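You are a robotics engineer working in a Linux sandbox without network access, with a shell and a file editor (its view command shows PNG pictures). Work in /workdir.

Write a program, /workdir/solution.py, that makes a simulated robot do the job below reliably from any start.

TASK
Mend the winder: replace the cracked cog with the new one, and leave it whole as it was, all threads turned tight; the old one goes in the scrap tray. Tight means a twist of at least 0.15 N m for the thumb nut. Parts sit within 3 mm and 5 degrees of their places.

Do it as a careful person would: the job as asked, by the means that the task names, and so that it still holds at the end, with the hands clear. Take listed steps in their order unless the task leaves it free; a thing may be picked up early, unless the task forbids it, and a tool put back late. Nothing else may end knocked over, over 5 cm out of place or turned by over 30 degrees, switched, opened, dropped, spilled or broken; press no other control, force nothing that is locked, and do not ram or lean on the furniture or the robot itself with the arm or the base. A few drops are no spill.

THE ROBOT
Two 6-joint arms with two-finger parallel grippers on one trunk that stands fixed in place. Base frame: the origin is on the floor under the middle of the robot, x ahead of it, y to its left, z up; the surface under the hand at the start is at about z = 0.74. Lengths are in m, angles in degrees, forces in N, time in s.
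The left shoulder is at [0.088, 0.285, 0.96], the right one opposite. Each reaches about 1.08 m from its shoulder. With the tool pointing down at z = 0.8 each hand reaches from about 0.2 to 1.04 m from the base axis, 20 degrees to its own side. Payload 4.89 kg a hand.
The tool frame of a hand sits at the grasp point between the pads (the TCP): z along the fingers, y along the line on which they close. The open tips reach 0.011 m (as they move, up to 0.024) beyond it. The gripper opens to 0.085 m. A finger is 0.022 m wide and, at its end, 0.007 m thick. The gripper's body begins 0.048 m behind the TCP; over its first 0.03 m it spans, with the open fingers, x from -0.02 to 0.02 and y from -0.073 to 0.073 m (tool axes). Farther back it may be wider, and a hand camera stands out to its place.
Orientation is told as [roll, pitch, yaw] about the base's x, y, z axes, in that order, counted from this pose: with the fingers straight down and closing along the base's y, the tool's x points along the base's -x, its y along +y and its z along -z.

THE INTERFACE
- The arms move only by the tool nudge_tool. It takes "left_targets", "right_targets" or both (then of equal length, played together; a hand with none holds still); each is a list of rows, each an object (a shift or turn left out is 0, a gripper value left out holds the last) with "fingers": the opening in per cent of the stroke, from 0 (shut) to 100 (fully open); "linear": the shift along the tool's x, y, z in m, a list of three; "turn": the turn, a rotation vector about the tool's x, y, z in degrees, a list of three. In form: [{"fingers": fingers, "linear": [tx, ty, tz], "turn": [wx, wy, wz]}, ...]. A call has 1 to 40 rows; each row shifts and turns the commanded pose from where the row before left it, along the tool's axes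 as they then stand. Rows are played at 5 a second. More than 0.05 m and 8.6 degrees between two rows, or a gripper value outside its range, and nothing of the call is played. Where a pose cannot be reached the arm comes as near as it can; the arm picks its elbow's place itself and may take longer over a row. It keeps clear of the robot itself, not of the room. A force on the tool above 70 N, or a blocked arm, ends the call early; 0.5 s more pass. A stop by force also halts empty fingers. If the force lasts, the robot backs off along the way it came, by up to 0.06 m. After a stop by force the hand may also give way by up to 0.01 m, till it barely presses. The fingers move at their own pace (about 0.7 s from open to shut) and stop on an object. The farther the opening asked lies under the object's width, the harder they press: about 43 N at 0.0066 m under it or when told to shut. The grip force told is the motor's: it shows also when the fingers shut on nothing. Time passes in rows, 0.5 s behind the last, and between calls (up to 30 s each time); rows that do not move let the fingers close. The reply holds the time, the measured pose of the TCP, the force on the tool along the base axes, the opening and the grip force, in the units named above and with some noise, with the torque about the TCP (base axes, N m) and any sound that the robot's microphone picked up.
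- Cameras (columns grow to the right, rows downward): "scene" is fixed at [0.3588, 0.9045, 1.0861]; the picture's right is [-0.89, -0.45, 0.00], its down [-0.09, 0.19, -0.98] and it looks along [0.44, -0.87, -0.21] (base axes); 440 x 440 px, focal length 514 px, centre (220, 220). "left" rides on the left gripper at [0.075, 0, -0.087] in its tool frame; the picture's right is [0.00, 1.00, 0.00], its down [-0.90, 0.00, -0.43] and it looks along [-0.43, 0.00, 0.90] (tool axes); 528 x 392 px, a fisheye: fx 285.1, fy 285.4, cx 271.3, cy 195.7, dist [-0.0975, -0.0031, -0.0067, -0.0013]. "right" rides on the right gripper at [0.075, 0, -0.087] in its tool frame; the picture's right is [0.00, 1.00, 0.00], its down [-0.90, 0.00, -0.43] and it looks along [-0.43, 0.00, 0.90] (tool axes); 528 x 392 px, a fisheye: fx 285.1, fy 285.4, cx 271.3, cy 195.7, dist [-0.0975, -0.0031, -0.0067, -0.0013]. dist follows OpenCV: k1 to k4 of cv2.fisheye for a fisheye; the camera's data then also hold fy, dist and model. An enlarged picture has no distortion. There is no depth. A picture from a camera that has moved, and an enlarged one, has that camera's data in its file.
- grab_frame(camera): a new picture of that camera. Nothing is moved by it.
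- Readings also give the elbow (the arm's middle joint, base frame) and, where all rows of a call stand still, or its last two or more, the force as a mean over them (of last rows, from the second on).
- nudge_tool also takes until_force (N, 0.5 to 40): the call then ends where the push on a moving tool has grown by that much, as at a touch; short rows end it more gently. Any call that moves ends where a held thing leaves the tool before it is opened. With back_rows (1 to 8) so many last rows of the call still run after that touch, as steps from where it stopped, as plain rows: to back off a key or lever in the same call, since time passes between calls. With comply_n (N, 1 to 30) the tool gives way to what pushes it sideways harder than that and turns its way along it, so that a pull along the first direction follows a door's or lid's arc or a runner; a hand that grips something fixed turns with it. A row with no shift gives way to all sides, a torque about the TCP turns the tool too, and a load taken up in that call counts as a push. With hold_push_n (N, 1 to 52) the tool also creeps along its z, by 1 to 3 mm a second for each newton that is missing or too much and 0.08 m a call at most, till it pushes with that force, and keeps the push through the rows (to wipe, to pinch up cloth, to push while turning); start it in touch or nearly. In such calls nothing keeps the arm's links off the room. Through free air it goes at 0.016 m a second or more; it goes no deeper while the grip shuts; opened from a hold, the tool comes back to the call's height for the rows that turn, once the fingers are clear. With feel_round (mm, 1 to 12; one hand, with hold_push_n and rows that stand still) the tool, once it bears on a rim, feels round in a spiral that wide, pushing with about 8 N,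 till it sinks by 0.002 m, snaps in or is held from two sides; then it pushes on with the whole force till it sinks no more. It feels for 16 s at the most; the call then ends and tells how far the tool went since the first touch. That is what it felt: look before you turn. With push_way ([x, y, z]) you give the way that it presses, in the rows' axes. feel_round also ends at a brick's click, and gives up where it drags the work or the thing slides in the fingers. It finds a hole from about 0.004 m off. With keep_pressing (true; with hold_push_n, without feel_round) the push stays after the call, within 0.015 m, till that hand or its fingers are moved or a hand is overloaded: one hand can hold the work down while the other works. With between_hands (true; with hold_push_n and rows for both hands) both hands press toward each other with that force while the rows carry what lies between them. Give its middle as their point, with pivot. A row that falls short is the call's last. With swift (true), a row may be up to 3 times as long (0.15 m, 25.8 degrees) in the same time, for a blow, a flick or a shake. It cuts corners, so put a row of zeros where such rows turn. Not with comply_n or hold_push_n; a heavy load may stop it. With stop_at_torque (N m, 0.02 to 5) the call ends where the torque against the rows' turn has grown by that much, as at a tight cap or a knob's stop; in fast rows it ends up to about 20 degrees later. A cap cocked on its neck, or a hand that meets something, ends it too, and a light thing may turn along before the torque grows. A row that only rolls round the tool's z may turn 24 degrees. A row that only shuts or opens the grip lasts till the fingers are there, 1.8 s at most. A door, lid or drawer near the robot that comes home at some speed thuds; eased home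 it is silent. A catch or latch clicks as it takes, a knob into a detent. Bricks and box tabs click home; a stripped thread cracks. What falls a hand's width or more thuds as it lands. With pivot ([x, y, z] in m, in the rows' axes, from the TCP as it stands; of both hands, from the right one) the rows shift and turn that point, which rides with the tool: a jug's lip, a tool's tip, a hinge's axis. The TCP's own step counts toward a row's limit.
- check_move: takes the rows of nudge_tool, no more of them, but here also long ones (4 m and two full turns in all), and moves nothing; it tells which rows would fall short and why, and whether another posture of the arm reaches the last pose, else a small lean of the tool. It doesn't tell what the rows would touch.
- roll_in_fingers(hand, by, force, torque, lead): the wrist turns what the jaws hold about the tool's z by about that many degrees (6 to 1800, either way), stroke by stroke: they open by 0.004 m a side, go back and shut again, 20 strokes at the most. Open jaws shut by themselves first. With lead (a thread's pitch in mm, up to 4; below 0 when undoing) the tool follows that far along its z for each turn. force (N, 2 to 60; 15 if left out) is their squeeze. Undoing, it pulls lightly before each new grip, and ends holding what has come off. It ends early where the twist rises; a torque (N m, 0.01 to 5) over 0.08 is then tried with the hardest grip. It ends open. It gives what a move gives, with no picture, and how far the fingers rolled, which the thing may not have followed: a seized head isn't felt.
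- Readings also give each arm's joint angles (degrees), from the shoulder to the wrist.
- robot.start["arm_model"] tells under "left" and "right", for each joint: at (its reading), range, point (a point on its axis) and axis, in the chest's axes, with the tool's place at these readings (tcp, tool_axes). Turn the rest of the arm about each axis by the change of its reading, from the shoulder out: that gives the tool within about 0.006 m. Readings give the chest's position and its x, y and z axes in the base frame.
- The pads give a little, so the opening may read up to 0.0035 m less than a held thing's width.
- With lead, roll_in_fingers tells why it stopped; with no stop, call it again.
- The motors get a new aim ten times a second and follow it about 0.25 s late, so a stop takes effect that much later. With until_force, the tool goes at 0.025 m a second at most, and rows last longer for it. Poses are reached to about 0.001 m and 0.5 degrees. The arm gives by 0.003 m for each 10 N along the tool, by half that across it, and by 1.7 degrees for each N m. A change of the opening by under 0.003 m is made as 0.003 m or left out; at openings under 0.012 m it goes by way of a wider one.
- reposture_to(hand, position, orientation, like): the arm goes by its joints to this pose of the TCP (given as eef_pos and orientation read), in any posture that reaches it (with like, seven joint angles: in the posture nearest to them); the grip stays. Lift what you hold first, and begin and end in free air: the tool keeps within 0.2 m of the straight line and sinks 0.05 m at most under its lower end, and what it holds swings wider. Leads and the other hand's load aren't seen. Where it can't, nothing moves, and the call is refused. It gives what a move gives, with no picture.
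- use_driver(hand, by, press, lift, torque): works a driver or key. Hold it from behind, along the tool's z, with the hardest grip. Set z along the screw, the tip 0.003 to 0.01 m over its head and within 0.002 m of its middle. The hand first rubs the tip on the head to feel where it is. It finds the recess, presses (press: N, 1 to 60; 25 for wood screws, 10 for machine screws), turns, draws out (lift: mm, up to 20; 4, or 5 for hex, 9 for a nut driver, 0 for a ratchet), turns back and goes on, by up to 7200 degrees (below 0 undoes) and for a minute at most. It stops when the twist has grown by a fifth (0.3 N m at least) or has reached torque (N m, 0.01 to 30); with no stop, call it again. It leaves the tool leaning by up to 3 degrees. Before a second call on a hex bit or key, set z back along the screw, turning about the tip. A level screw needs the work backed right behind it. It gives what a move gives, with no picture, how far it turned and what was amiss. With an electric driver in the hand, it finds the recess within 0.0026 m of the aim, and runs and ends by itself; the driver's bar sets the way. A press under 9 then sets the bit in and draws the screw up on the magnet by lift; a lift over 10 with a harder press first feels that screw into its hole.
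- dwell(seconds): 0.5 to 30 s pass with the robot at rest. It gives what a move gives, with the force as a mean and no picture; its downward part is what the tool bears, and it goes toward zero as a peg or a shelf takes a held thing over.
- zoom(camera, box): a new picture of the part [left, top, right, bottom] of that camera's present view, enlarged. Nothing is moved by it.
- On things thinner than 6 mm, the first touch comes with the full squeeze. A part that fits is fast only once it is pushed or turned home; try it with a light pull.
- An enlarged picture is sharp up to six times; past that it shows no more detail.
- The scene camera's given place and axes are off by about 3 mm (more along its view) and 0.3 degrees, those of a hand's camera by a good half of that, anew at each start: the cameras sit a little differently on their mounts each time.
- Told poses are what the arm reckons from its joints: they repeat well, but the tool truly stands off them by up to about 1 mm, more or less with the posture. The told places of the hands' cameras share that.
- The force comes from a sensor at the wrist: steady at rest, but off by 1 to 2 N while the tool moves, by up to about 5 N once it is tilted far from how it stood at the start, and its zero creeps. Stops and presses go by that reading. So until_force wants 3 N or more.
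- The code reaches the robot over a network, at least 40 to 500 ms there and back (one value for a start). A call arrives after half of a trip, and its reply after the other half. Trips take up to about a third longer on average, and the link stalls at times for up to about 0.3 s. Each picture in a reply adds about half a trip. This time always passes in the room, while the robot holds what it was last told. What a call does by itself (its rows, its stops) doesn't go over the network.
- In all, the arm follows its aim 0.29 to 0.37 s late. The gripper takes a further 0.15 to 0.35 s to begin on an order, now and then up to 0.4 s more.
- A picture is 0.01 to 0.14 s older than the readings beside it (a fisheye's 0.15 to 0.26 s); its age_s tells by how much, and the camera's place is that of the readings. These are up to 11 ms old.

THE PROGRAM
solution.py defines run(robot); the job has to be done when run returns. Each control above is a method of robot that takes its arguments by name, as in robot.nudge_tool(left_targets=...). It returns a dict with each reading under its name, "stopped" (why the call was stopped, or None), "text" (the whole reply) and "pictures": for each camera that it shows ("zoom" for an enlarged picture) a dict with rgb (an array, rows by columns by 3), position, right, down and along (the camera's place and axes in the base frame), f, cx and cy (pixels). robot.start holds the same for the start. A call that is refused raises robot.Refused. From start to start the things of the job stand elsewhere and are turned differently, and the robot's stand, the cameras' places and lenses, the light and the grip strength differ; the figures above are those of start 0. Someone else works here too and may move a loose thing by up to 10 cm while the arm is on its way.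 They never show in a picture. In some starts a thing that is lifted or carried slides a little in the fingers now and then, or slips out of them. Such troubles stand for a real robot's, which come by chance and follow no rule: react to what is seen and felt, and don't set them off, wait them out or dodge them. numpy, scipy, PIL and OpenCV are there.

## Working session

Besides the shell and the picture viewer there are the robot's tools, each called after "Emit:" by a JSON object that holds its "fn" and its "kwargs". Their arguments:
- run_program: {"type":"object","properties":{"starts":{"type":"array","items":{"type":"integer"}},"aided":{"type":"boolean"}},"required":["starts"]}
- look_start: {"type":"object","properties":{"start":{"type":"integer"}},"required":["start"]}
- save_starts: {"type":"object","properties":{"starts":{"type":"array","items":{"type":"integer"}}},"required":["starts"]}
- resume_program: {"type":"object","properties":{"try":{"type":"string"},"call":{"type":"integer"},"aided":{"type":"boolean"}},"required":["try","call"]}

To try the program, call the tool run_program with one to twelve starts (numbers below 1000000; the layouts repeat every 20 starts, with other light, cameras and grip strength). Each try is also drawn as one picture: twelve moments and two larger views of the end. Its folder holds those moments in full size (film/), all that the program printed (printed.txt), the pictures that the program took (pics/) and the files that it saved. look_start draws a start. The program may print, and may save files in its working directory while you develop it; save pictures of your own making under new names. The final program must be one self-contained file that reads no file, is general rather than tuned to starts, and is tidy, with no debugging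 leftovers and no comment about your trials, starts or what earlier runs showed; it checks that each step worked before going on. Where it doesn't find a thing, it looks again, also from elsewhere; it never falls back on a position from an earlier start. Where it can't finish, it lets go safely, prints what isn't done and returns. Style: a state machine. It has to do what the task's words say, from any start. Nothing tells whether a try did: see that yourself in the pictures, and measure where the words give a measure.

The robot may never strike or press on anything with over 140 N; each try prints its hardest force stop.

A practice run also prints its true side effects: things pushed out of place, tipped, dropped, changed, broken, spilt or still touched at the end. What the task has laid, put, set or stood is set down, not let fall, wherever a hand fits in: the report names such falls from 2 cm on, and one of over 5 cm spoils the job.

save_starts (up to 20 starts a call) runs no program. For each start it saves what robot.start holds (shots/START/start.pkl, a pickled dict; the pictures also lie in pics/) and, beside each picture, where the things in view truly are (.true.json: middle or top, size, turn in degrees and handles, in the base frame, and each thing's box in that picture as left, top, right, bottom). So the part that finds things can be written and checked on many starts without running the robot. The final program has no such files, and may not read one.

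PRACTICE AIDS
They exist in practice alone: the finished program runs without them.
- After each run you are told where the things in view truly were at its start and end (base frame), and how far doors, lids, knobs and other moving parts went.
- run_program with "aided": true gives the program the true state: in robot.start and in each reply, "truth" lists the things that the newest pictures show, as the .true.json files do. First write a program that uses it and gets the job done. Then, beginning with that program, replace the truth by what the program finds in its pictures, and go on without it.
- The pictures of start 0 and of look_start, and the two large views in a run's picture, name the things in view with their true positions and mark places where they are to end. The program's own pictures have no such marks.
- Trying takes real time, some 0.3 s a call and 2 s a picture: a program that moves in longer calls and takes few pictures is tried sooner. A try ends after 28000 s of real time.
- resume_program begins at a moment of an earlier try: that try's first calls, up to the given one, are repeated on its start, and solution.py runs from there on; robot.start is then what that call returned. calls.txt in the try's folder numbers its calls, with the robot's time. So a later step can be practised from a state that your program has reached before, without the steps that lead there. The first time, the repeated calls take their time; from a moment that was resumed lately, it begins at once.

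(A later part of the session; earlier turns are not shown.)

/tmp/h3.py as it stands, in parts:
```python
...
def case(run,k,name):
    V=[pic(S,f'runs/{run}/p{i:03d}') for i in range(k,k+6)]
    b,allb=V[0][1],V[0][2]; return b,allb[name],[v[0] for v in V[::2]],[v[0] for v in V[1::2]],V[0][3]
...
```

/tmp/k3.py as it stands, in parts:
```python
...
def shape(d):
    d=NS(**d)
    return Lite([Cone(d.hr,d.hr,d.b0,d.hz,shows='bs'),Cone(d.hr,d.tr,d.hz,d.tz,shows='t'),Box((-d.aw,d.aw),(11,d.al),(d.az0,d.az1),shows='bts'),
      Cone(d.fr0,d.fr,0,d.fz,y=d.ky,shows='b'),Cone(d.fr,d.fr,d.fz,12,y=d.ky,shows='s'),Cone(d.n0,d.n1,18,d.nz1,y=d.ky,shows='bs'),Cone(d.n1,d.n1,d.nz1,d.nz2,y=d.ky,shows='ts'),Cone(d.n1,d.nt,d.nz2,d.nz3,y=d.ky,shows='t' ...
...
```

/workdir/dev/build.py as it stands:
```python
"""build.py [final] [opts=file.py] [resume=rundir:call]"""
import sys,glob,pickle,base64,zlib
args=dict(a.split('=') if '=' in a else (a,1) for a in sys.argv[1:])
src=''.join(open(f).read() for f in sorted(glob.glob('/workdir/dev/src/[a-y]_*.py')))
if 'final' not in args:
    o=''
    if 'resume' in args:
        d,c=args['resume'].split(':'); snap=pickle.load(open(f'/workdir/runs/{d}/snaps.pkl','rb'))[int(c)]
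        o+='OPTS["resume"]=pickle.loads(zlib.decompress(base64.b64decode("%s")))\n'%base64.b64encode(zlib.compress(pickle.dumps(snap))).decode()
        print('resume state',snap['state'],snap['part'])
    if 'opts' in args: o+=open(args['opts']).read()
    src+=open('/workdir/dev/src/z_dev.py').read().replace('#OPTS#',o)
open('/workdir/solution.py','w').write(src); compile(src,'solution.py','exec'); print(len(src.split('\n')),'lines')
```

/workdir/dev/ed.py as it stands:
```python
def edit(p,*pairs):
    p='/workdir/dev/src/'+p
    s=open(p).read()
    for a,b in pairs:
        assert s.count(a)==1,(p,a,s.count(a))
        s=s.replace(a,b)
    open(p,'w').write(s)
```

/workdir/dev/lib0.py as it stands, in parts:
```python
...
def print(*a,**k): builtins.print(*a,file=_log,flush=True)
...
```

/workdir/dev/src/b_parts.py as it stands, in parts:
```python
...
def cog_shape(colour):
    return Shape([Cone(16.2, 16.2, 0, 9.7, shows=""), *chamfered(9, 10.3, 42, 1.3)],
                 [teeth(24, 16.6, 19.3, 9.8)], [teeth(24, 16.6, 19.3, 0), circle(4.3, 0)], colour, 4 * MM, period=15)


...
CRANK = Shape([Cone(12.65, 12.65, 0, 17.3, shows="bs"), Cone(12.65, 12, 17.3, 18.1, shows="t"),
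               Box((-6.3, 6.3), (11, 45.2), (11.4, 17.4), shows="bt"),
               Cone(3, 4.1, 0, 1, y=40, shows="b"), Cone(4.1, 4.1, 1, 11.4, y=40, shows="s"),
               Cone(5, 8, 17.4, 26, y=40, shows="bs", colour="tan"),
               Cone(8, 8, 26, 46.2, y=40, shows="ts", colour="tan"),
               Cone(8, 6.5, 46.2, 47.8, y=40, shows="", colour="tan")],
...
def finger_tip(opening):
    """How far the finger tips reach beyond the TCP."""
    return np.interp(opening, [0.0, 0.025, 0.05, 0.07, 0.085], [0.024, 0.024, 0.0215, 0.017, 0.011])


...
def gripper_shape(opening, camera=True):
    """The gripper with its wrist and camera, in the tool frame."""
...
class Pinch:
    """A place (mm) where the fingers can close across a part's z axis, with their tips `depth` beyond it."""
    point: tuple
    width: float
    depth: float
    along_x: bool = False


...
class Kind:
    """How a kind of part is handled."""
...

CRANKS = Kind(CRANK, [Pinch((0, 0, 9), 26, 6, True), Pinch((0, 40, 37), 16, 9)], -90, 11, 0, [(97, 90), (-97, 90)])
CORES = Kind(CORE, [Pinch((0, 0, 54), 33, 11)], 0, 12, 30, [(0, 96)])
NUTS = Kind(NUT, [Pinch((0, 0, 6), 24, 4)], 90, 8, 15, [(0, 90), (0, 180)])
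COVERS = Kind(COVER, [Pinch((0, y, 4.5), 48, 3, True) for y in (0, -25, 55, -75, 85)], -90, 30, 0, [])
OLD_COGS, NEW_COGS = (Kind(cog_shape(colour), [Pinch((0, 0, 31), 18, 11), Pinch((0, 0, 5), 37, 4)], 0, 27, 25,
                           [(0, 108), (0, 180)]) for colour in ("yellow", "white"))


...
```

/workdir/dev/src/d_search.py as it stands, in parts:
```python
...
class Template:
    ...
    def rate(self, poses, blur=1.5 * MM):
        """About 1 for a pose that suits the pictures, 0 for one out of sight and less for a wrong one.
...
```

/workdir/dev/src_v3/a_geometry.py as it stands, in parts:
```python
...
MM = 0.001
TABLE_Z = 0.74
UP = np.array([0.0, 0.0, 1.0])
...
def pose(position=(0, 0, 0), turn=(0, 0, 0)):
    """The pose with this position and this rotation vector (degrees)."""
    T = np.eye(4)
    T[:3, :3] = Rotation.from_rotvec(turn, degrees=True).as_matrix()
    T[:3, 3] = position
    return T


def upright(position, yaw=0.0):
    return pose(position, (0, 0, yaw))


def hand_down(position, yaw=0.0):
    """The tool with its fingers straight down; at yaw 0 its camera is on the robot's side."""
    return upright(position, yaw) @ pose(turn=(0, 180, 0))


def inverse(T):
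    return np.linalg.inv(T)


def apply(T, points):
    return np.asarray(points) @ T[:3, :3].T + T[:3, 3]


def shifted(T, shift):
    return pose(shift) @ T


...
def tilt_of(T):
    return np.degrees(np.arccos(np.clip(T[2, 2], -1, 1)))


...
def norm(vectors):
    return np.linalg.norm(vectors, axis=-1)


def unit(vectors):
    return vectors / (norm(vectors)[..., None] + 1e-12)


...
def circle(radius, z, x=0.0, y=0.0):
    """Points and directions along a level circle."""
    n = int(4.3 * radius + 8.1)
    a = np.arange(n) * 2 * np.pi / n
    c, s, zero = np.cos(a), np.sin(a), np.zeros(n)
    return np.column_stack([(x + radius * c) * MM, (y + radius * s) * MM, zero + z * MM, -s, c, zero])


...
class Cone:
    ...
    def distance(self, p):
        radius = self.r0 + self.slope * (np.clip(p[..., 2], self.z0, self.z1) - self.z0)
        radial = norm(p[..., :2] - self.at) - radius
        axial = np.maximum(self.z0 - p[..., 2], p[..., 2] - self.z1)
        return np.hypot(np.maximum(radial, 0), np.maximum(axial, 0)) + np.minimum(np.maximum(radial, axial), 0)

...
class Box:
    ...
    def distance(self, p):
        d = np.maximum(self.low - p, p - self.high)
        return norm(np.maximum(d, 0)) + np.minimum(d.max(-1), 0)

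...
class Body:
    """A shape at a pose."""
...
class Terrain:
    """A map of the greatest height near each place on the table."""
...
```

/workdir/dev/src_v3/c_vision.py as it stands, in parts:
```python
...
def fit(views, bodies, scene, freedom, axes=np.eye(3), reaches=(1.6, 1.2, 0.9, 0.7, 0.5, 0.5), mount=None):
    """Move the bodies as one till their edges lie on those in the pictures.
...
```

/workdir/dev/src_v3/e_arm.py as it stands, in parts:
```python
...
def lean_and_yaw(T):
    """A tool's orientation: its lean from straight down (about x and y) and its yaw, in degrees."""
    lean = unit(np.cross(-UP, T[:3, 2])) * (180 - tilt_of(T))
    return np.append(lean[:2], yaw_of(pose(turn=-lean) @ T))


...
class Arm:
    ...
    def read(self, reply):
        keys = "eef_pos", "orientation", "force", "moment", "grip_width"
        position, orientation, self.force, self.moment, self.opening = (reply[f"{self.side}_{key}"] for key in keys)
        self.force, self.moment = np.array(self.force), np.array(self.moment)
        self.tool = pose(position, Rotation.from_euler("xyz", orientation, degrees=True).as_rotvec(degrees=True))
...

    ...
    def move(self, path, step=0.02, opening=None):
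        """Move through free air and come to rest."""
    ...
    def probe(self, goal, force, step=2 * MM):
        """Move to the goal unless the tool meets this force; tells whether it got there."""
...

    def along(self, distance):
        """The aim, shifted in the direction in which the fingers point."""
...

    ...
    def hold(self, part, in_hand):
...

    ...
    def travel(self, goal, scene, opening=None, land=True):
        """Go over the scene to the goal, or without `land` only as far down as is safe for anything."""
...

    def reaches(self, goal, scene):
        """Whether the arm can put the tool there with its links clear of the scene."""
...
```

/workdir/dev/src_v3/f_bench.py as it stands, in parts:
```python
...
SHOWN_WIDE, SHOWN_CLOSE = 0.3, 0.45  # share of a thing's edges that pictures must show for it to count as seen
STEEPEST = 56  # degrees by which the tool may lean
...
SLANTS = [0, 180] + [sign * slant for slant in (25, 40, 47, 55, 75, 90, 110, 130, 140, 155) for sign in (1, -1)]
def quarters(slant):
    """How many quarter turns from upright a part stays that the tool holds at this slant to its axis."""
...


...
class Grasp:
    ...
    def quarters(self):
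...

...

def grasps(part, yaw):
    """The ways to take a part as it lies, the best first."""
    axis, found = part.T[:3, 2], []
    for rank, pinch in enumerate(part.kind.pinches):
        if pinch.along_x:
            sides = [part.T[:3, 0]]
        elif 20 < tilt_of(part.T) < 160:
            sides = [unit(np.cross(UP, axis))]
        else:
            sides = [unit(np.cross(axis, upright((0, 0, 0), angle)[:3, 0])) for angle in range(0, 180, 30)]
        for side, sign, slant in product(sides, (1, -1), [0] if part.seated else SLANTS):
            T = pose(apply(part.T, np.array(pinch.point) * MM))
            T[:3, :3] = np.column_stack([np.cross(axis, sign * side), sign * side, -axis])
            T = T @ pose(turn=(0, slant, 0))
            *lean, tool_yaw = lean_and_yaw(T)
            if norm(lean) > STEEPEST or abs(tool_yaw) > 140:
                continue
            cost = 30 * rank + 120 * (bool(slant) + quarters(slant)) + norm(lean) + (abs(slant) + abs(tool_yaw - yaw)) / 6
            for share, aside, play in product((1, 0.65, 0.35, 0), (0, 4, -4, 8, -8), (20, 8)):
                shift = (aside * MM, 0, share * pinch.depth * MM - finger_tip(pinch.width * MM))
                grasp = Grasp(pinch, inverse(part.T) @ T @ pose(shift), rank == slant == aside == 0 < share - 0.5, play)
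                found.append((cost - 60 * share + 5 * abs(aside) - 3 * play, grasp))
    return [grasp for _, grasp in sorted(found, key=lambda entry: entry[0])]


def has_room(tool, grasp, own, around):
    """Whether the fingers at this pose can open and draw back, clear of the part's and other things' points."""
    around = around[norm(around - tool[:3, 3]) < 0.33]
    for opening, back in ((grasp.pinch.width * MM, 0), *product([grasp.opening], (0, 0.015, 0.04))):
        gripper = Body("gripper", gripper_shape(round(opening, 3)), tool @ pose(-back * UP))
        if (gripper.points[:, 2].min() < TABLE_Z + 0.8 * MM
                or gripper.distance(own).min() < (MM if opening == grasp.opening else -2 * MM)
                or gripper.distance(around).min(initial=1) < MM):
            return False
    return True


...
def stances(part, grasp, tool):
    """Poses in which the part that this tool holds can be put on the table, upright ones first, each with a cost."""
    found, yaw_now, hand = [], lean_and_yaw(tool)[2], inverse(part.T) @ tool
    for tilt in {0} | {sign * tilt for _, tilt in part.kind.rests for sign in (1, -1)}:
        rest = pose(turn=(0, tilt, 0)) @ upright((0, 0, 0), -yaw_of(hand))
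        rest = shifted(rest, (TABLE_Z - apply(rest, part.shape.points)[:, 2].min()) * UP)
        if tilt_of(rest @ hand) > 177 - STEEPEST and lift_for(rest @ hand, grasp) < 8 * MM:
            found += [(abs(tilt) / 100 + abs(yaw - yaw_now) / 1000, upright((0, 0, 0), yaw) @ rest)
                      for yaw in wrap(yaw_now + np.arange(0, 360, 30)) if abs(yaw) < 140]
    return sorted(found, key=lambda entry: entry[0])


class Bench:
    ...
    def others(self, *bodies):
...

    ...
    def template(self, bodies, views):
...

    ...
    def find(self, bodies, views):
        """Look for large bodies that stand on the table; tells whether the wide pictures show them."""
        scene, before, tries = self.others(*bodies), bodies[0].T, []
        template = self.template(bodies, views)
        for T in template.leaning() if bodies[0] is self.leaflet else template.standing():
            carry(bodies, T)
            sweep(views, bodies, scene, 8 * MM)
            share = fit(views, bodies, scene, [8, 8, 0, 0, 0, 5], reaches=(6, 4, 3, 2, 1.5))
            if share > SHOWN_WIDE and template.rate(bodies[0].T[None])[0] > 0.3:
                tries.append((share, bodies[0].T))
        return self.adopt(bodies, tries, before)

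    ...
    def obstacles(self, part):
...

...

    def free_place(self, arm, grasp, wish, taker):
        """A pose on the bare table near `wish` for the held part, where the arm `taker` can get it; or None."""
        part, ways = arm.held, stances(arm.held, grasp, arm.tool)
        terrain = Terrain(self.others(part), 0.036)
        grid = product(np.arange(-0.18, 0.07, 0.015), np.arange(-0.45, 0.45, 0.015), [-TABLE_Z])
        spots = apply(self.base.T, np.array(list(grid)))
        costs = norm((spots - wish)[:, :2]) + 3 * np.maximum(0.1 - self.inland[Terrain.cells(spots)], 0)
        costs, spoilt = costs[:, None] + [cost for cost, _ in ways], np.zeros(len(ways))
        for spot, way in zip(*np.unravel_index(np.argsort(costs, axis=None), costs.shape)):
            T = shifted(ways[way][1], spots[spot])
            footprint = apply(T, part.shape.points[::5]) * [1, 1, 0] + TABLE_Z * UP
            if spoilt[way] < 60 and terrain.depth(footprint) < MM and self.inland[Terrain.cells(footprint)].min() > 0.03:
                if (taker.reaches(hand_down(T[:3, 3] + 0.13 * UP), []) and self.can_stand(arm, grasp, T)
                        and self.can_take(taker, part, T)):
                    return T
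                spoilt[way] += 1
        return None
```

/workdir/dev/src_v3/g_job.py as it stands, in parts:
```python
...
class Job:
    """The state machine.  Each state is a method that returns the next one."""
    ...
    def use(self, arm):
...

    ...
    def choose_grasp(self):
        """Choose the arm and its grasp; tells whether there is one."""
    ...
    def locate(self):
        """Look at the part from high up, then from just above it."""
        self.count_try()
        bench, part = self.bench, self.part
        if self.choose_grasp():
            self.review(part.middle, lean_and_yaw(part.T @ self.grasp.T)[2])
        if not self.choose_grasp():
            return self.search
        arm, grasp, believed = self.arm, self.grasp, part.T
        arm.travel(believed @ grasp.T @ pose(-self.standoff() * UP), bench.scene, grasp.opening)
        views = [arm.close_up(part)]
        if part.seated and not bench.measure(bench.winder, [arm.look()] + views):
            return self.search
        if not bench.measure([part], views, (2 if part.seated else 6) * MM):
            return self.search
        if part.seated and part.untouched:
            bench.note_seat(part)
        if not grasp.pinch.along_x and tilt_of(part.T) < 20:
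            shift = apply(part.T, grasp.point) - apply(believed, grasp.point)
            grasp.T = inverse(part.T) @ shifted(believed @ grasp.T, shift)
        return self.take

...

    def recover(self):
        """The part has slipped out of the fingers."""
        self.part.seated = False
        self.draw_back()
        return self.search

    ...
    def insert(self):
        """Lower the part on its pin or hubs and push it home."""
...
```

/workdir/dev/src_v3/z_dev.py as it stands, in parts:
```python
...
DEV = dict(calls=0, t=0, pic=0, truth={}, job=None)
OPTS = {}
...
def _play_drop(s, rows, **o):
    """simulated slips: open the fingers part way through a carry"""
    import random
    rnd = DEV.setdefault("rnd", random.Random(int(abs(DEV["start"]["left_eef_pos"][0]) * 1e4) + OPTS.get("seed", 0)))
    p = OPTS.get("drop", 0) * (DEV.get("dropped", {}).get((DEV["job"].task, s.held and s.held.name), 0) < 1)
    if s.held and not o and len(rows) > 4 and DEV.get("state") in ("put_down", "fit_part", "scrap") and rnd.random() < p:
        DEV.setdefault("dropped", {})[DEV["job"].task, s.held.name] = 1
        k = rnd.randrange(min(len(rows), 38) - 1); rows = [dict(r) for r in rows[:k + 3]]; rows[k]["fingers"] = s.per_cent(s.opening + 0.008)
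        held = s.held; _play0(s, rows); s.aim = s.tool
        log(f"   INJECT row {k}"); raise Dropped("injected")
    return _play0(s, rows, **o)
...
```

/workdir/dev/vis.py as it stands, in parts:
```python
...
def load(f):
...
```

```bash
cd /workdir; export OMP_NUM_THREADS=1 OPENBLAS_NUM_THREADS=1; python3 - <<'E'
import sys; sys.path.insert(0,'dev')
from ed import edit
edit('f_bench.py',('''            if share > SHOWN_WIDE and template.rate(bodies[0].T[None])[0] > 0.3:
                tries.append((share, bodies[0].T))
''','''            merit = share + template.rate(bodies[0].T[None])[0]
            if share > SHOWN_WIDE and merit > 0.95:
                tries.append((merit, bodies[0].T))
'''))
E
(timeout 570 python3 /tmp/h4.py 0 2 '019*' '020*' '021*' > /tmp/a.txt 2>&1 &  timeout 570 python3 /tmp/h4.py 1 2 '019*' '020*' '021*' > /tmp/b.txt 2>&1; wait); cat /tmp/a.txt /tmp/b.txt | wc -l;  cat /tmp/a.txt /tmp/b.txt | grep -v "^ok.*new cog.*True" | sed 's/[(),]//g; s/_start/s/' | cut -c1-150
```

```text
65
ok  020s1 60 old cog spot off 12 True e [-0.72  1.06 -0.  ] tilt 0/0 rate 0.77 [458 0.85 0 456 0.84 0 396 0.77 0 382 0.75 1] 20s
ok  020s1 107 left nut spot off 4 True e [-1.38  0.4   1.07] tilt 179/180 rate 1.11 [290 0.88 179 289 0.88 179 286 0.88 179 170 0.8 2] 11s
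ok  020s10 34 left nut spot off 1 True e [-1.57  0.07  1.11] tilt 90/90 rate 0.94 [199 0.84 90 198 0.99 90 194 0.93 90 192 0.98 90] 8s
ok  020s11 114 crank spot off 11 True e [ 0.19 -0.49  2.28] tilt 90/90 rate 0.86 [491 0.83 90 488 0.82 90 62 0.37 3 35 0.34 56] 28s
ok  020s11 126 crank spot off 123 False  [17 0.5 33 14 0.43 41 4 0.34 37 3 0.33 15] 14s
ok  020s11 141 crank spot off 349 False  [-59 0.24 94 -95 0.18 7 -120 0.18 97 -149 0.14 89] 16s
ok  020s11 166 crank spot off 35 True e [ 0.67 -0.9   1.14] tilt 90/90 rate 0.89 [464 0.82 90 453 0.81 90 21 0.32 4 -12 0.28 14] 25s
ok  020s11 187 crank spot off 339 False  [-49 0.25 94 -108 0.19 83 -109 0.16 2 -131 0.16 92] 16s
ok  020s11 267 crank spot off 317 False  [38 0.34 92 -82 0.22 88 -110 0.16 10 -178 0.11 89] 19s
ok  020s11 341 crank spot off 39 True e [ 1.2  -1.2  -0.47] tilt 89/90 rate 0.85 [389 0.74 89 383 0.72 88 32 0.34 5 32 0.33 54] 30s
ok  020s11 353 crank spot off 523 False  [0 0.3 161 -188 0.05 4 -221 0.04 97 -223 0.03 96] 19s
ok  020s11 400 crank spot off 606 False  [-209 0.07 74 -209 0.07 5 -211 0.07 8 -250 0.06 98] 16s
ok  020s16 12 new cog spot off 449 False  [-186 0.11 98 -189 0.06 105 -204 0.09 98 -205 0.09 99] 13s
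ok  020s16 30 crank spot off 10 True e [ 2.89 -0.53 -0.1 ] tilt 0/0 rate 0.88 [345 0.72 1 340 0.71 1 144 0.48 5 111 0.44 2] 30s
ok  020s16 53 core spot off 102 True e [ 2.46 -1.71  5.51] tilt 111/111 rate 1.07 [510 0.74 111 50 0.35 105 -11 0.29 97 -24 0.27 86] 16s
ok  020s16 79 core spot off 5 True e [ 2.44 -1.63  5.23] tilt 111/111 rate 1.07 [542 0.74 111 164 0.44 108 -19 0.28 96 -65 0.24 84] 17s
ok  020s2 29 core spot off 37 True e [ 0.79 -4.66  4.06] tilt 95/95 rate 1.07 [364 0.64 95 355 0.63 95 49 0.35 89 23 0.32 107] 16s
ok  020s2 41 core spot off 74 True e [ 0.95 -4.51  3.22] tilt 94/95 rate 1.16 [411 0.69 94 408 0.69 94 395 0.68 94 25 0.33 86] 16s
ok  020s2 75 left nut spot off 5 True e [ 1.34 -0.87 -0.3 ] tilt 0/0 rate 1.18 [246 0.95 1 245 0.95 1 180 0.63 179 168 0.61 179] 10s
ok  020s2 107 core spot off 1 True e [ 0.55 -0.11  0.5 ] tilt 0/0 rate 0.91 [550 0.77 0 545 0.76 0 541 0.76 0 528 0.75 0] 15s
ok  020s2 147 cover spot off 1 True e [ 0.68 -0.71  0.45] tilt 0/0 rate 0.76 [1070 0.93 0 1067 0.93 0 898 0.83 0] 10s
ok  020s6 44 left nut spot off 2 True e [ 0.36 -0.48 -0.25] tilt 0/0 rate 1.41 [228 0.9 2 222 0.89 2 158 0.59 178 157 0.59 178] 9s
ok  020s6 104 left nut spot off 7 True e [-0.39 -0.67 -0.25] tilt 0/0 rate 1.09 [169 0.87 2 168 0.87 2 138 0.61 178 137 0.61 178] 9s
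ok  021s0 73 left nut spot off 2 True e [ 0.58 -0.21 -0.25] tilt 0/0 rate 1.32 [211 0.86 1 192 0.81 3 191 0.81 3 119 0.52 179] 8s
ok  021s0 102 crank spot off 147 False  [-29 0.25 95 -44 0.22 16 -47 0.22 4 -52 0.21 12] 26s
ok  021s0 114 crank spot off 237 False  [-7 0.29 91 -55 0.24 91 -92 0.18 2 -110 0.16 6] 16s
ok  021s0 130 crank spot off 31 True e [ 0.9  -0.15  0.48] tilt 90/92 rate 0.91 [296 0.61 90 22 0.33 93 -29 0.26 6 -37 0.25 4] 28s
ok  021s0 158 crank spot off 238 False  [-75 0.19 101 -111 0.14 91 -119 0.12 115 -122 0.12 82] 19s
ok  021s0 170 crank spot off 261 False  [-35 0.24 62 -80 0.19 97 -99 0.17 78 -107 0.17 99] 19s
ok  020s1 29 core spot off 3 True e [-1.11  0.93  0.5 ] tilt 0/0 rate 0.71 [636 0.84 0 635 0.84 0 628 0.83 0 -196 0.13 180] 18s
ok  020s1 84 cover spot off 3 True e [-1.39 -0.25  0.91] tilt 6/5 rate 0.79 [936 0.84 6 812 0.77 6] 11s
ok  020s11 78 cover spot off 0 True e [-0.49 -0.1   0.91] tilt 0/0 rate 0.79 [948 0.86 0 947 0.86 0 810 0.91 180] 11s
ok  020s11 120 crank spot off 189 False  [0 0.3 2 -3 0.29 16 -6 0.29 88 -16 0.27 5] 22s
ok  020s11 135 crank spot off 12 True e [-0.18 -0.64  2.31] tilt 90/90 rate 0.82 [466 0.78 90 447 0.76 90 97 0.4 80 7 0.31 1] 28s
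ok  020s11 160 crank spot off 17 True e [ 0.14 -0.83  2.4 ] tilt 89/90 rate 0.84 [402 0.73 89 392 0.72 89 164 0.47 76 12 0.31 4] 29s
ok  020s11 181 crank spot off 392 False  [-103 0.19 96 -114 0.18 74 -121 0.18 94 -123 0.17 80] 17s
ok  020s11 221 crank spot off 363 False  [17 0.32 95 -73 0.22 95 -123 0.17 80 -186 0.11 97] 16s
ok  020s11 325 crank spot off 325 False  [15 0.32 92 -108 0.17 2 -168 0.12 91 -174 0.13 90] 14s
ok  020s11 347 crank spot off 588 False  [-223 0.05 9 -247 0.03 77 -260 0.02 9 -263 0.03 82] 16s
ok  020s11 384 crank spot off 326 False  [0 0.3 102 -2 0.3 104 -26 0.22 94 -57 0.21 88] 17s
ok  020s11 412 crank spot off 661 False  [-105 0.18 0 -128 0.18 84 -141 0.17 77 -145 0.17 78] 18s
ok  020s16 47 core spot off 27 True e [ 2.49 -1.64  5.3 ] tilt 111/111 rate 1.06 [578 0.77 111 306 0.55 109 -62 0.24 94 -73 0.24 119] 17s
ok  020s16 63 core spot off 14 True e [ 2.56 -1.78  5.28] tilt 111/111 rate 1.06 [561 0.76 111 127 0.41 107 -79 0.23 98 -103 0.21 89] 17s
ok  020s2 35 core spot off 30 True e [ 1.63 -4.55  3.06] tilt 95/95 rate 1.13 [374 0.64 95 371 0.63 95 364 0.63 95 125 0.4 99] 18s
ok  020s2 51 core spot off 8 True e [ 1.18 -4.64  4.05] tilt 95/95 rate 1.06 [419 0.69 95 414 0.68 95 36 0.33 90 -2 0.3 108] 17s
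ok  020s2 92 right nut spot off 2 True e [ 0.43 -1.14 -0.25] tilt 0/0 rate 1.27 [223 0.89 2 222 0.89 2 221 0.89 2 159 0.59 178] 9s
ok  020s2 176 core spot off 23 True e [ 2.09 -5.2   3.05] tilt 94/95 rate 1.11 [441 0.68 94 61 0.35 108 42 0.34 86 4 0.3 96] 15s
ok  020s6 33 core spot off 3 True e [-0.13 -0.84  0.5 ] tilt 0/0 rate 1.05 [600 0.81 0 591 0.8 0 588 0.8 0 587 0.8 0] 13s
ok  020s6 81 cover spot off 3 True e [-0.44 -0.79  0.85] tilt 13/13 rate 0.86 [993 0.87 13 852 0.91 167] 11s
ok  021s0 96 crank spot off 5 True e [ 0.58 -0.34  1.01] tilt 90/92 rate 0.93 [219 0.54 90 -12 0.28 2 -23 0.27 61] 26s
ok  021s0 108 crank spot off 133 False  [-11 0.28 90 -40 0.18 7 -74 0.17 31 -103 0.13 9] 24s
ok  021s0 120 crank spot off 85 False  [36 0.34 88 -58 0.23 16 -62 0.22 17 -72 0.21 35] 27s
ok  021s0 136 crank spot off 155 False  [113 0.94 89 59 0.48 89 53 0.41 89 9 0.52 9] 24s
ok  021s0 164 crank spot off 719 False  [-72 0.19 130 -95 0.16 62 -96 0.11 136 -125 0.15 57] 19s
```

```bash
cd /workdir; awk '/\[#2[5-9][0-9] /{f=1} /\[#3[4-9][0-9] /{f=0} f' runs/021_start12/log.txt | cut -c1-210 | head -70; cat runs/021_start12/printed.txt | tail -5
```

```text
[#251 t587] check_seat fit new cog left tries 2
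    measure winder p062,p063 True [0.57] (747.8,109.3,740.0) yaw -0.3 tilt 0.0 0.3s
    measure new cog p063 True [0.82] (747.9,60.9,764.0) yaw -0.2 tilt 0.0 0.1s
[#253 t587] judge fit new cog left tries 2
[#253 t587] step_done fit new cog left tries 2
[#253 t587] next_step fit new cog left tries 2
[#253 t587] locate fit cover left tries 0
    grasp left True ((0, 0, 4.5), True, array([  0.  ,  -0.  , -90.06])) 0.2s
    missing p064 [] [0.53, 0.86, 0.81] 0.1s
    grasp left True ((0, 0, 4.5), True, array([  0.  ,  -0.  , -90.06])) 0.2s
    measure cover p065 True [0.96] (748.7,394.5,740.0) yaw -0.1 tilt 0.0 0.1s
[#257 t597] take fit cover left tries 1
      play#262 4 {'until_force': 6} tool [748.5 394.4 763.5] yaw -90.0 e [-0.19 -0.09  0.32] F [-0.5 -0.5  0. ] M [ 0.04 -0.06  0.  ] w 67.9   
[#264 t609] lift fit cover left tries 1
      play#265 4 {'until_force': 8} tool [748.3 394.2 775. ] yaw -90.0 e [-0.31 -0.22 -0.39] F [-0.4 -0.7 -1.8] M [ 0.07 -0.03 -0.02] w 48.0   
[#265 t610] deliver fit cover left tries 1
[#265 t610] fit_part fit cover left tries 1
    measure winder p066,p067 True [0.74] (748.0,109.1,740.0) yaw -0.2 tilt 0.0 0.3s
    grip p067 True [0.93, 0.5, 0.74, 0.19, 0.17, 0.93] off (-0.4,0.3,-0.6) yaw -0.2 tilt 0.2 0.4s
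[#273 t626] insert fit cover left tries 2
      play#274 18 {'until_force': 5} tool [748.9 108.8 799.4] yaw -90.0 e [ 0.51 -0.12  0.62] F [ 0.6 -0.7  0.7] M [ 0.14  0.07 -0.05] w 48.0   
      play#275 10 {'until_force': 8} tool [748.9 108.8 799.4] yaw -90.0 e [0. 0. 0.] F [ 0.1 -0.4  0.7] M [-0.05  0.04  0.02] w 48.0 stopped in row 6 ( the force on the tool changed  
[#277 t635] check_seat fit cover left tries 2
    measure winder p068,p069 True [0.64] (748.0,109.6,740.0) yaw -0.4 tilt 0.0 0.3s
    measure cover p069 True [0.92] (748.4,109.5,776.0) yaw -0.2 tilt 0.0 0.1s
[#279 t635] judge fit cover left tries 2
[#279 t635] step_done fit cover left tries 2
[#279 t635] next_step fit cover left tries 2
[#279 t635] locate fit right nut left tries 0
    grasp left True ((0, 0, 6), True, array([ 0., -0., 90.])) 0.2s
    missing p070 [] [0.63, 0.54, 0.44, 0.89] 0.1s
    grasp left True ((0, 0, 6), True, array([ 0., -0., 90.])) 0.2s
    measure right nut p071 True [0.97] (629.3,-25.1,740.0) yaw -179.8 tilt 0.0 0.2s
[#283 t648] take fit right nut left tries 1
      play#285 4 {'until_force': 6} tool [629.6 -25.2 766.4] yaw 90.4 e [ 0.34 -0.08  0.39] F [-0.5 -0.5 -0.3] M [ 0.03 -0.05  0.  ] w 43.9   
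[#289 t658] search fit right nut left tries 1
    spots right nut p072,p073,p074 [[626.0, -113.0, 749.0], [622.0, -106.0, 774.0], [380.0, -79.0, 798.0], [359.0, -78.0, 769.0]] TRUE [ 628. -113.  745.] yaw -82.0 tilt 0 z [0.74, 0.75] 4.4s
    identify right nut p075,p077,p079 spot [ 625.91 -112.86  748.79] True [0.94, 0.94, 0.94, 0.91] rate [0.9] (626.4,-114.3,740.0) yaw 47.6 tilt 0.0 mid [ 626.37 -114.24  744.75] seated False TRUE [ 628. -113. 
[#304 t694] judge fit right nut left tries 2
[#304 t694] locate fit right nut left tries 2
    grasp left True ((0, 0, 6), True, array([ 0., -0., 90.])) 0.1s
      play#305 4  tool [ 626.  -114.5  959.6] yaw 90.2 e [-0.46 -0.3  -0.39] F [-0.2 -1.1 -0.7] M [ 0.12 -0.01 -0.01] w 84.8   
    measure core p082 True [0.61, 0.56, 0.32, 0.66] (614.7,49.4,740.0) yaw 0.0 tilt 0.0 0.1s
    measure old cog p083 True [0.37, 0.76] (746.0,-180.4,744.0) yaw -8.2 tilt 0.0 0.2s
    missing p081 [] [0.82] 0.5s
    grasp left True ((0, 0, 6), True, array([ 0., -0., 90.])) 0.2s
    measure right nut p084 True [0.97] (626.8,-113.1,740.0) yaw 47.6 tilt 0.0 0.1s
[#310 t707] take fit right nut left tries 3
      play#312 4 {'until_force': 6} tool [ 626.8 -113.1  766. ] yaw 89.7 e [0.02 0.01 0.03] F [-0.3 -0.2 -0.1] M [ 0.   -0.02  0.  ] w 44.9   
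[#314 t715] lift fit right nut left tries 3
      play#315 4 {'until_force': 8} tool [ 627.2 -113.1  778.3] yaw 89.7 e [0.38 0.04 0.26] F [ 0.   0.1 -1. ] M [-0.04  0.03 -0.02] w 24.8   
[#315 t717] deliver fit right nut left tries 3
[#315 t717] fit_part fit right nut left tries 3
   DROPPED the right nut slipped out of the fingers (671.6,-64.9,750.8) yaw 47.3 tilt 0.3
[#316 t719] recover fit right nut left tries 4
[#318 t722] search fit right nut left tries 4
    spots right nut p085,p086,p087 [[646.0, -92.0, 748.0], [514.0, 59.0, 766.0], [532.0, 49.0, 784.0], [812.0, -162.0, 752.0], [524.0, 226.0, 752.0]] TRUE [647. -91. 745.] yaw -76.0 tilt 0 z [0.74, 0.75] 4.0s
    identify right nut p088,p090,p092 spot [645.92 -91.94 747.63] True [0.95, 0.94, 0.94, 0.94] rate [0.88] (645.6,-92.5,740.0) yaw 23.7 tilt 0.0 mid [645.59 -92.5  744.75] seated False TRUE [647. -91. 745.] ya
[#333 t757] judge fit right nut left tries 5
[#333 t757] locate fit right nut left tries 5
    grasp left True ((0, 0, 6), True, array([ 0., -0., 90.])) 0.1s
      play#334 4  tool [645.4 -92.6 960.1] yaw 90.0 e [-0.23 -0.12  0.07] F [-0.2 -0.2 -0.5] M [-0.01 -0.02 -0.01] w 85.2   
    missing p094 [] [0.54, 0.62, 0.49, 0.61, 0.41, 0.93] 0.2s
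    grasp left True ((0, 0, 6), True, array([ 0., -0., 90.])) 0.2s
    measure right nut p095 True [0.92] (646.2,-92.3,740.0) yaw 23.7 tilt 0.0 0.1s
[#337 t769] take fit right nut left tries 6
      play#342 4 {'until_force': 6} tool [645.9 -92.2 766. ] yaw 90.0 e [-0.3   0.08 -0.03] F [-0.1 -0.3  0.3] M [ 0.01  0.   -0.01] w 43.9   
Stopped, because the tries to fit the crank did not work. Not done: fit the crank.
```

```bash
cd /workdir; export OMP_NUM_THREADS=1 OPENBLAS_NUM_THREADS=1; python3 - <<'E'
import sys; sys.path.insert(0,'dev')
from ed import edit
edit('b_parts.py',('''    """A place (mm) where the fingers can close across a part's z axis, with their tips `depth` beyond it."""
    point: tuple
    width: float
    depth: float
    along_x: bool = False
''','''    """A place (mm) where the fingers can close on a part, with their tips up to `depth` beyond it."""
    point: tuple
    width: float
    depth: float
    closing: str = "round"  # the part's axis, x or z, along which they close; or any way across a round part
'''),
('''CRANKS = Kind(CRANK, [Pinch((0, 0, 9), 26, 6, True), Pinch((0, 40, 37), 16, 9)], -90, 11, 0, [(97, 90), (-97, 90)])
''','''CRANKS = Kind(CRANK, [Pinch((0, 0, 9), 26, 6, "x"), Pinch((0, 40, 37), 16, 9), Pinch((0, 0, 9), 18, 6, "z")],
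              -90, 11, 0, [(97, 90), (-97, 90)])
'''),
('[Pinch((0, 0, 6), 24, 4)]','[Pinch((0, 0, 6), 24, 4), Pinch((0, 0, 4.8), 9.5, 6, "z")]'),
('48, 3, True)','48, 3, "x")'),
('''OLD_COGS, NEW_COGS = (Kind(cog_shape(colour), [Pinch((0, 0, 31), 18, 11), Pinch((0, 0, 5), 37, 4)], 0, 27, 25,
                           [(0, 108), (0, 180)]) for colour in ("yellow", "white"))
''','''COG_PINCHES = [Pinch((0, 0, 31), 18, 11), Pinch((0, 0, 5), 37, 4), Pinch((0, 0, 21), 42, 6, "z")]
OLD_COGS, NEW_COGS = (Kind(cog_shape(colour), COG_PINCHES, 0, 27, 25, [(0, 108), (0, 180)])
                      for colour in ("yellow", "white"))
'''))
s=open('dev/src/f_bench.py').read()
a=s.index('def grasps('); b=s.index('def has_room')
s=s[:a]+'''def pinch_tools(part, pinch):
    """Tool poses, with the TCP on the pinch, in which the fingers close the right way."""
    x, _, axis = part.T[:3, :3].T
    if pinch.closing != "round":
        ways = [(x, axis) if pinch.closing == "x" else (axis, x)]
    elif 20 < tilt_of(part.T) < 160:
        ways = [(unit(np.cross(UP, axis)), axis)]
    else:
        ways = [(unit(np.cross(axis, upright((0, 0, 0), angle)[:3, 0])), axis) for angle in range(0, 180, 30)]
    for (side, front), sign, slant in product(ways, (1, -1), [0] if part.seated else SLANTS):
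        T = pose(apply(part.T, np.array(pinch.point) * MM))
        T[:3, :3] = np.column_stack([np.cross(front, sign * side), sign * side, -front])
        yield T @ pose(turn=(0, slant, 0))


def grasps(part, yaw):
    """The ways to take a part as it lies, the best first."""
    found = []
    for rank, pinch in enumerate(part.kind.pinches):
        shares = (1, 0.4, -0.3, -0.9) if pinch.closing == "z" else (1, 0.65, 0.35, 0)
        for tool in pinch_tools(part, pinch):
            (*lean, tool_yaw), T = lean_and_yaw(tool), inverse(part.T) @ tool
            if norm(lean) > STEEPEST or abs(tool_yaw) > 140:
                continue
            slant = round(180 - tilt_of(T))
            cost = 30 * rank + 120 * (bool(slant) + quarters(slant)) + norm(lean) + (slant + abs(tool_yaw - yaw)) / 6
            for share, aside, play in product(shares, (0, 4, -4, 8, -8), (20, 8)):
                shift = (aside * MM, 0, share * pinch.depth * MM - finger_tip(pinch.width * MM))
                grasp = Grasp(pinch, T @ pose(shift), rank == slant == aside == 0 and share > 0.5, play)
                found.append((cost - 60 * share + 5 * abs(aside) - 3 * play, grasp))
    return [grasp for _, grasp in sorted(found, key=lambda entry: entry[0])]


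'''+s[b:]
a=s.index('    for tilt in {0} |'); b=s.index('        rest = shifted(rest, (TABLE_Z')
s=s[:a]+'''    for spin, tilt in [(0, 0)] + part.kind.rests:
        if part.shape.period < 360:
            spin = -90 - np.degrees(np.arctan2(hand[1, 2], hand[0, 2]))
        rest = pose(turn=(tilt, 0, 0)) @ upright((0, 0, 0), spin)
        rest = upright((0, 0, 0), -lean_and_yaw(rest @ hand)[2]) @ rest
'''+s[b:]
s=s.replace("found += [(abs(tilt) / 100","found += [(tilt / 100")
s=s.replace('''    def free_place(''','''    def way_out(self, part):
        """The level direction in which the part can best be slid away from the things round it."""
        ways = circle(4, 0)[:, 3:]
        gaps = [np.min([body.distance(part.points + step * way) for body in self.others(part)], axis=0)
                for way in ways for step in (0.008, 0.016, 0.03)]
        merits = np.minimum(gaps, 0.02).mean(1) + 3 * np.minimum(np.min(gaps, 1), 0)
        return ways[merits.reshape(len(ways), -1).sum(1).argmax()]

    def free_place(''')
open('dev/src/f_bench.py','w').write(s)
edit('g_job.py',('if not grasp.pinch.along_x and tilt','if grasp.pinch.closing == "round" and tilt'),
('''        if not self.choose_grasp():
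            return self.search
''','''        if not self.choose_grasp():
            return self.search if part.seated else self.slide_out
'''),
('''    def recover(self):''','''    def slide_out(self):
        """Put the shut fingers lightly on a part that they cannot get round, and slide it into the open."""
        self.use(self.left)
        arm, points = self.arm, self.part.points
        top = points[points[:, 2] > points[:, 2].max() - MM].mean(0)
        tools = (hand_down(top + finger_tip(0) * UP, yaw) for yaw in (0, 90, -90, 45, -45))
        around = self.bench.obstacles(self.part)
        tool = max(tools, key=lambda T: min(Body("gripper", gripper_shape(0.0), T).distance(around).min(), 0.01))
        if arm.reaches(tool, self.bench.others(self.part)):
            arm.travel(shifted(tool, 0.02 * UP), self.bench.scene, 0)
            if not arm.probe(shifted(tool, -5 * MM * UP), 3.5):
                arm.probe(shifted(arm.aim, 0.03 * self.bench.way_out(self.part)), 6)
            arm.move([arm.along(-0.05)])
        return self.search

    def recover(self):'''))
E
cat > /tmp/k5.py <<'E'
import sys; sys.path.insert(0,'/tmp')
from h3 import *
store=pickle.load(open('/tmp/k2.pkl','rb'))
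class R: pass
for s,k in ((0,96),(19,95),(12,137)):
    run=f'021_start{s}'; b,p,W,C,d=case(run,k,'crank'); p.T=store[run]; fit(C,[p],b.others(p),[3,3,3,8,8,8],reaches=(4,3,2,1.6,1.2,.9,.7))
    r=R(); r.start=pickle.load(open(f'shots/{s}/start.pkl','rb')); j=Job(r); b.inland=np.ones(Terrain.SIZE); out=run; t0=time.time(); print(b.way_out(p))
    for hop in range(5):
        g=None
        for u,arm in product((True,False),(j.left,j.right)):
            g=b.grasp(arm,p,u)
            if g: break
        if g is None: out+=' NOGRASP'; break
        if g.upright: out+=' up'; break
        off=apply(inverse(g.T),g.point)*1e3
        out+=f' [{arm.side[0]} {g.pinch.point}{g.pinch.closing} sl{180-tilt_of(g.T):.0f} {lean_and_yaw(p.T@g.T)} x{off[0]:.0f} d{24-off[2]:.0f} pl{g.play}'
        arm.aim=arm.tool=p.T@g.T; arm.hold(p,inverse(g.T))
        T=b.free_place(arm,g,p.position,j.left); arm.held=None
        if T is None: out+=' NOPLACE]'; break
        p.T=T; out+=f' -> t{tilt_of(T):.0f} {lean_and_yaw(T@g.T)}]'
    print(out,f'{time.time()-t0:.0f}s',flush=True)
E
python3 /tmp/k5.py; (python3 /tmp/h7.py 1 30 > /tmp/a.txt 2>&1 & python3 /tmp/h7.py 2 30 > /tmp/b.txt 2>&1; wait); cat /tmp/a.txt /tmp/b.txt | grep -v ": up" | tr -s ' ' | cut -c1-200
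```

```text
[-1.    0.06  0.  ]
021_start0 [l (0, 0, 9)z sl90 [ -0.23 -12.69   1.14] x-0 d6 pl20 -> t90 [-0.86 42.99  1.14]] [l (0, 40, 37)round sl55 [-34.99  -0.7  -88.86] x4 d3 pl20 -> t0 [ 54.99   1.1  -88.86]] up 9s
[-0.  1.  0.]
021_start19 [l (0, 40, 37)round sl55 [-10.15 -32.7  -17.25] x8 d6 pl20 -> t0 [-12.14  53.64  12.75]] up 3s
[-0.95  0.31  0.  ]
021_start12 [l (0, 0, 9)z sl90 [-25.71  -7.08  -3.31] x-0 d-2 pl20 -> t90 [-0.4  -6.99 -3.31]] [l (0, 40, 37)round sl55 [-34.94   2.02 -93.31] x4 d3 pl20 -> t0 [ 54.91  -3.17 -93.31]] up 8s
6 old cog at [-143. -13. 42.] tilt 180: [l sl140 [ 20. -35. 30.] x-0 d5 pl20 -> t108 [-16. 28. 30.]] [l sl55 [ 26. -46. 30.] x-0 d5 pl20 -> t0 [-27. 48. 30.]] up 3s
6 left nut at [-83. 104. 10.] tilt 180: [l sl180 [-0. -0. -0.] x-0 d3 pl20 -> t180 [ 0. 0. -0.]] [l sl140 [40. -0. 90.] x8 d0 pl20 -> t90 [-50. -0. 90.]] [l sl55 [35. -0. 90.] x-0 d4 pl20 -> t0 [-55. 
14 old cog at [ -0. -10. 76.] tilt 180: [l sl140 [ 20. -35. 30.] x-0 d5 pl20 -> t108 [-16. 28. 30.]] [l sl55 [ 26. -46. 30.] x0 d5 pl20 -> t0 [-48. 27. 60.]] up 8s
18 left nut at [ 4. 156. 10.] tilt 180: [l sl140 [-40. 0. 90.] x-8 d0 pl20 -> t90 [ 43. 25. 120.]] [l sl47 [-37. -21. 120.] x0 d4 pl20 -> t0 [ 41. 23. 120.]] up 5s
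5 left nut at [-114. 151. 10.] tilt 180: [l sl140 [40. -0. 90.] x8 d0 pl20 -> t90 [-50. -0. 90.]] [l sl55 [35. 0. 90.] x-0 d4 pl20 -> t0 [-55. 0. 90.]] up 3s
4 old cog at [-34. 7. 55.] tilt 108: [l sl110 [ 2. -1. 62.] x-0 d5 pl20 -> t108 [ 2. -1. 62.]] [l sl55 [-47. 25. 62.] x-4 d7 pl20 -> t0 [ 49. -26. 62.]] up 4s
11 old cog at [-99. -2. 42.] tilt 180: [l sl140 [-0. 40. -0.] x0 d5 pl20 -> t108 [ 0. -32. 0.]] [l sl55 [-0. 53. 0.] x-4 d7 pl20 -> t0 [ -0. -55. -0.]] up 4s
1 old cog at [-9. -1. 55.] tilt 108: [l sl110 [ 0. 2. -8.] x0 d7 pl20 -> t108 [ 0. 2. -8.]] [l sl55 [ -8. -52. -8.] x-0 d5 pl20 -> t0 [ 8. 54. -8.]] up 3s
18 right nut at [ 83. -68. 10.] tilt 180: [l sl180 [-0. -0. 0.] x4 d3 pl20 -> t180 [-0. 0. -0.]] [l sl140 [40. -0. 90.] x8 d0 pl20 -> t90 [-50. -0. 90.]] [l sl55 [35. -0. 90.] x-0 d4 pl20 -> t0 [-48. 
2 old cog at [ 38. -77. 43.] tilt 108: [l sl90 [ 2. -18. 7.] x-0 d5 pl20 -> t108 [ 2. -18. 7.]] [l sl55 [ 6. -53. 7.] x8 d4 pl20 -> t0 [-55. -6. 97.]] up 11s
15 left nut at [-114. 172. 10.] tilt 180: [l sl140 [40. -0. 90.] x8 d0 pl20 -> t90 [-50. 0. 90.]] [l sl55 [35. 0. 90.] x0 d4 pl20 -> t0 [-55. 0. 90.]] up 3s
5 right nut at [ 84. -89. 12.] tilt 90: NOGRASP 33s
12 left nut at [ 4. 90. 54.] tilt 180: [l sl130 [-50. 0. 90.] x-8 d4 pl20 -> t90 [40. -0. 90.]] [l sl47 [-43. 0. 90.] x-0 d4 pl20 -> t0 [ 41. -23. 60.]] up 6s
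10 crank at [-146. 2. 13.] tilt 90: [l sl55 [ 35. -0. -90.] x-4 d3 pl20 -> t0 [ -0. -55. -0.]] up 1s
13 old cog at [-115. -18. 21.] tilt 108: [l sl110 [ 0. -2. 9.] x-0 d7 pl20 -> t108 [ -1. -2. -21.]] [l sl55 [ 19. 50. -21.] x-4 d7 pl20 -> t0 [-19. -52. -21.]] up 8s
6 left nut at [ 80. 170. 12.] tilt 90: [l sl55 [ 10. -34. 17.] x-0 d4 pl20 -> t0 [-40. 38. 47.]] up 1s
13 right nut at [ 75. -173. 10.] tilt 180: [l sl140 [ 35. -20. 60.] x8 d-0 pl20 -> t90 [-50. -0. 90.]] [l sl55 [35. 0. 90.] x-0 d4 pl20 -> t0 [-48. -27. 120.]] up 9s
12 left nut at [-128. 120. 12.] tilt 90: [l sl90 [-0. 0. 4.] x0 d4 pl20 -> t90 [-0. 0. 4.]] [l sl47 [-3. 43. 4.] x-0 d4 pl20 -> t0 [ 3. -47. 4.]] up 3s
5 right nut at [ -4. -172. 10.] tilt 180: [l sl140 [40. -0. 90.] x8 d-0 pl20 -> t90 [-43. 25. 60.]] [l sl55 [ 30. -18. 60.] x-0 d4 pl20 -> t0 [-48. 27. 60.]] up 23s
13 crank at [-98. 18. 13.] tilt 90: [l sl55 [ -34. 8. -103.] x4 d3 pl20 -> t0 [ 54. -13. -103.]] up 1s
5 crank at [-122. -24. 13.] tilt 90: [l sl90 [ 1. 7. -12.] x-0 d6 pl20 -> t90 [-7. 1. 78.]] [l sl55 [ -7. -34. -12.] x4 d3 pl20 -> t0 [-41. 37. 48.]] up 3s
19 crank at [81. 50. 0.] tilt 0: [l sl0 [ 0. -0. -90.] x-0 d9 pl20 -> t0 [ 0. -0. -90.]] up 2s
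9 right nut at [-124. -162. 10.] tilt 180: [l sl140 [40. -0. 90.] x8 d-0 pl20 -> t90 [-43. 25. 60.]] [l sl55 [ 30. -18. 60.] x-0 d4 pl20 -> t0 [-55. 0. 90.]] up 15s
13 old cog at [-140. -77. 21.] tilt 108: [l sl55 [ 48. -23. 64.] x-0 d5 pl20 -> t0 [-49. 24. 64.]] up 1s
5 old cog at [-43. -74. 64.] tilt 180: [l sl140 [ -0. -40. 0.] x-0 d5 pl20 -> t108 [-0. 32. 0.]] [l sl55 [ 0. -53. 0.] x0 d5 pl20 -> t0 [ 0. 55. -0.]] up 3s
7 old cog at [-136. -89. 42.] tilt 180: [l sl140 [ 35. -20. 60.] x-0 d5 pl20 -> t108 [-16. 28. 30.]] [l sl55 [ 26. -46. 30.] x0 d5 pl20 -> t0 [-48. 27. 60.]] up 4s
19 old cog at [-92. -97. 42.] tilt 180: [l sl140 [ 0. 40. 0.] x-0 d5 pl20 -> t108 [ 0. -32. 0.]] [l sl55 [-0. 53. 0.] x-8 d11 pl20 -> t0 [ -0. -55. -0.]] up 11s
7 right nut at [ 81. -77. 12.] tilt 90: NOGRASP 33s
14 right nut at [ -82. -108. 10.] tilt 180: [l sl180 [-0. -0. -0.] x0 d3 pl20 -> t180 [-0. 0. -0.]] [l sl140 [40. -0. 90.] x8 d-0 pl20 -> t90 [-50. 0. 90.]] [l sl55 [35. -0. 90.] x-0 d4 pl20 -> t0 [-5
4 old cog at [-106. -7. 42.] tilt 180: [l sl140 [ 0. 40. -0.] x0 d5 pl20 -> t108 [ -0. -32. 0.]] [l sl55 [ 0. 53. -0.] x-4 d7 pl20 -> t0 [ 0. -55. 0.]] up 6s
4 left nut at [-92. 110. 10.] tilt 180: [l sl180 [ 0. -0. 30.] x-0 d3 pl20 -> t180 [-0. 0. 30.]] [l sl140 [-40. 0. 90.] x-8 d-0 pl20 -> t90 [ 25. -43. 30.]] [l sl47 [-21. 37. 30.] x0 d4 pl20 -> t0 [ 2
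13 old cog at [-107. -76. 42.] tilt 180: [l sl140 [-0. 40. -0.] x-0 d5 pl20 -> t108 [-16. -28. -30.]] [l sl55 [ 26. 46. -30.] x-8 d11 pl20 -> t0 [-27. -48. -30.]] up 15s
19 right nut at [-63. -85. 34.] tilt 90: [l sl90 [ 0. 0. -12.] x0 d4 pl20 -> t90 [ 0. 0. -12.]] [l sl47 [ 9. 42. -12.] x0 d4 pl20 -> t0 [-10. -46. -12.]] up 3s
3 crank at [-76. 23. 13.] tilt 90: [l sl55 [ -6. -34. -10.] x4 d3 pl20 -> t0 [-18. 52. 20.]] up 1s
16 left nut at [-119. 150. 10.] tilt 180: [l sl140 [-40. 0. 90.] x-8 d-0 pl20 -> t90 [ 43. -25. 60.]] [l sl47 [-37. 21. 60.] x0 d4 pl20 -> t0 [ 41. -23. 60.]] up 3s
17 left nut at [12. 55. 57.] tilt 90: [l sl40 [-39. -31. 129.] x-0 d3 pl20 -> t0 [ 31. 25. 129.]] up 1s
2 crank at [-106. 69. 13.] tilt 90: [l sl55 [ -7. -34. -12.] x4 d3 pl20 -> t0 [-17. 52. 18.]] up 1s
```

```bash
cd /workdir; python3 - <<'E'
import sys; sys.path.insert(0,'dev')
from ed import edit
edit('z_dev.py',('.get((DEV["job"].task, s.held and s.held.name), 0) < 1)','.get(len(DEV["job"].steps), 0) < 1)'),('[DEV["job"].task, s.held.name] = 1','[len(DEV["job"].steps)] = 1'))
E
cat > /tmp/o_drop.py <<'E'
OPTS["drop"]=0.6
MOST_TRIES=16
def _hook(j,name):
    if name=="survey" and int(abs(DEV["start"]["left_eef_pos"][1])*1e4)%3==0:
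        j.steps=[("take off","crank"),("take off","core"),("fit","core"),("fit","crank"),("take off","crank"),("fit","crank"),("take off","crank"),("fit","crank")]; OPTS["drop"]=0.9
OPTS["hook"]=_hook
E
python3 dev/build.py opts=/tmp/o_drop.py
```

```text
1956 lines
```

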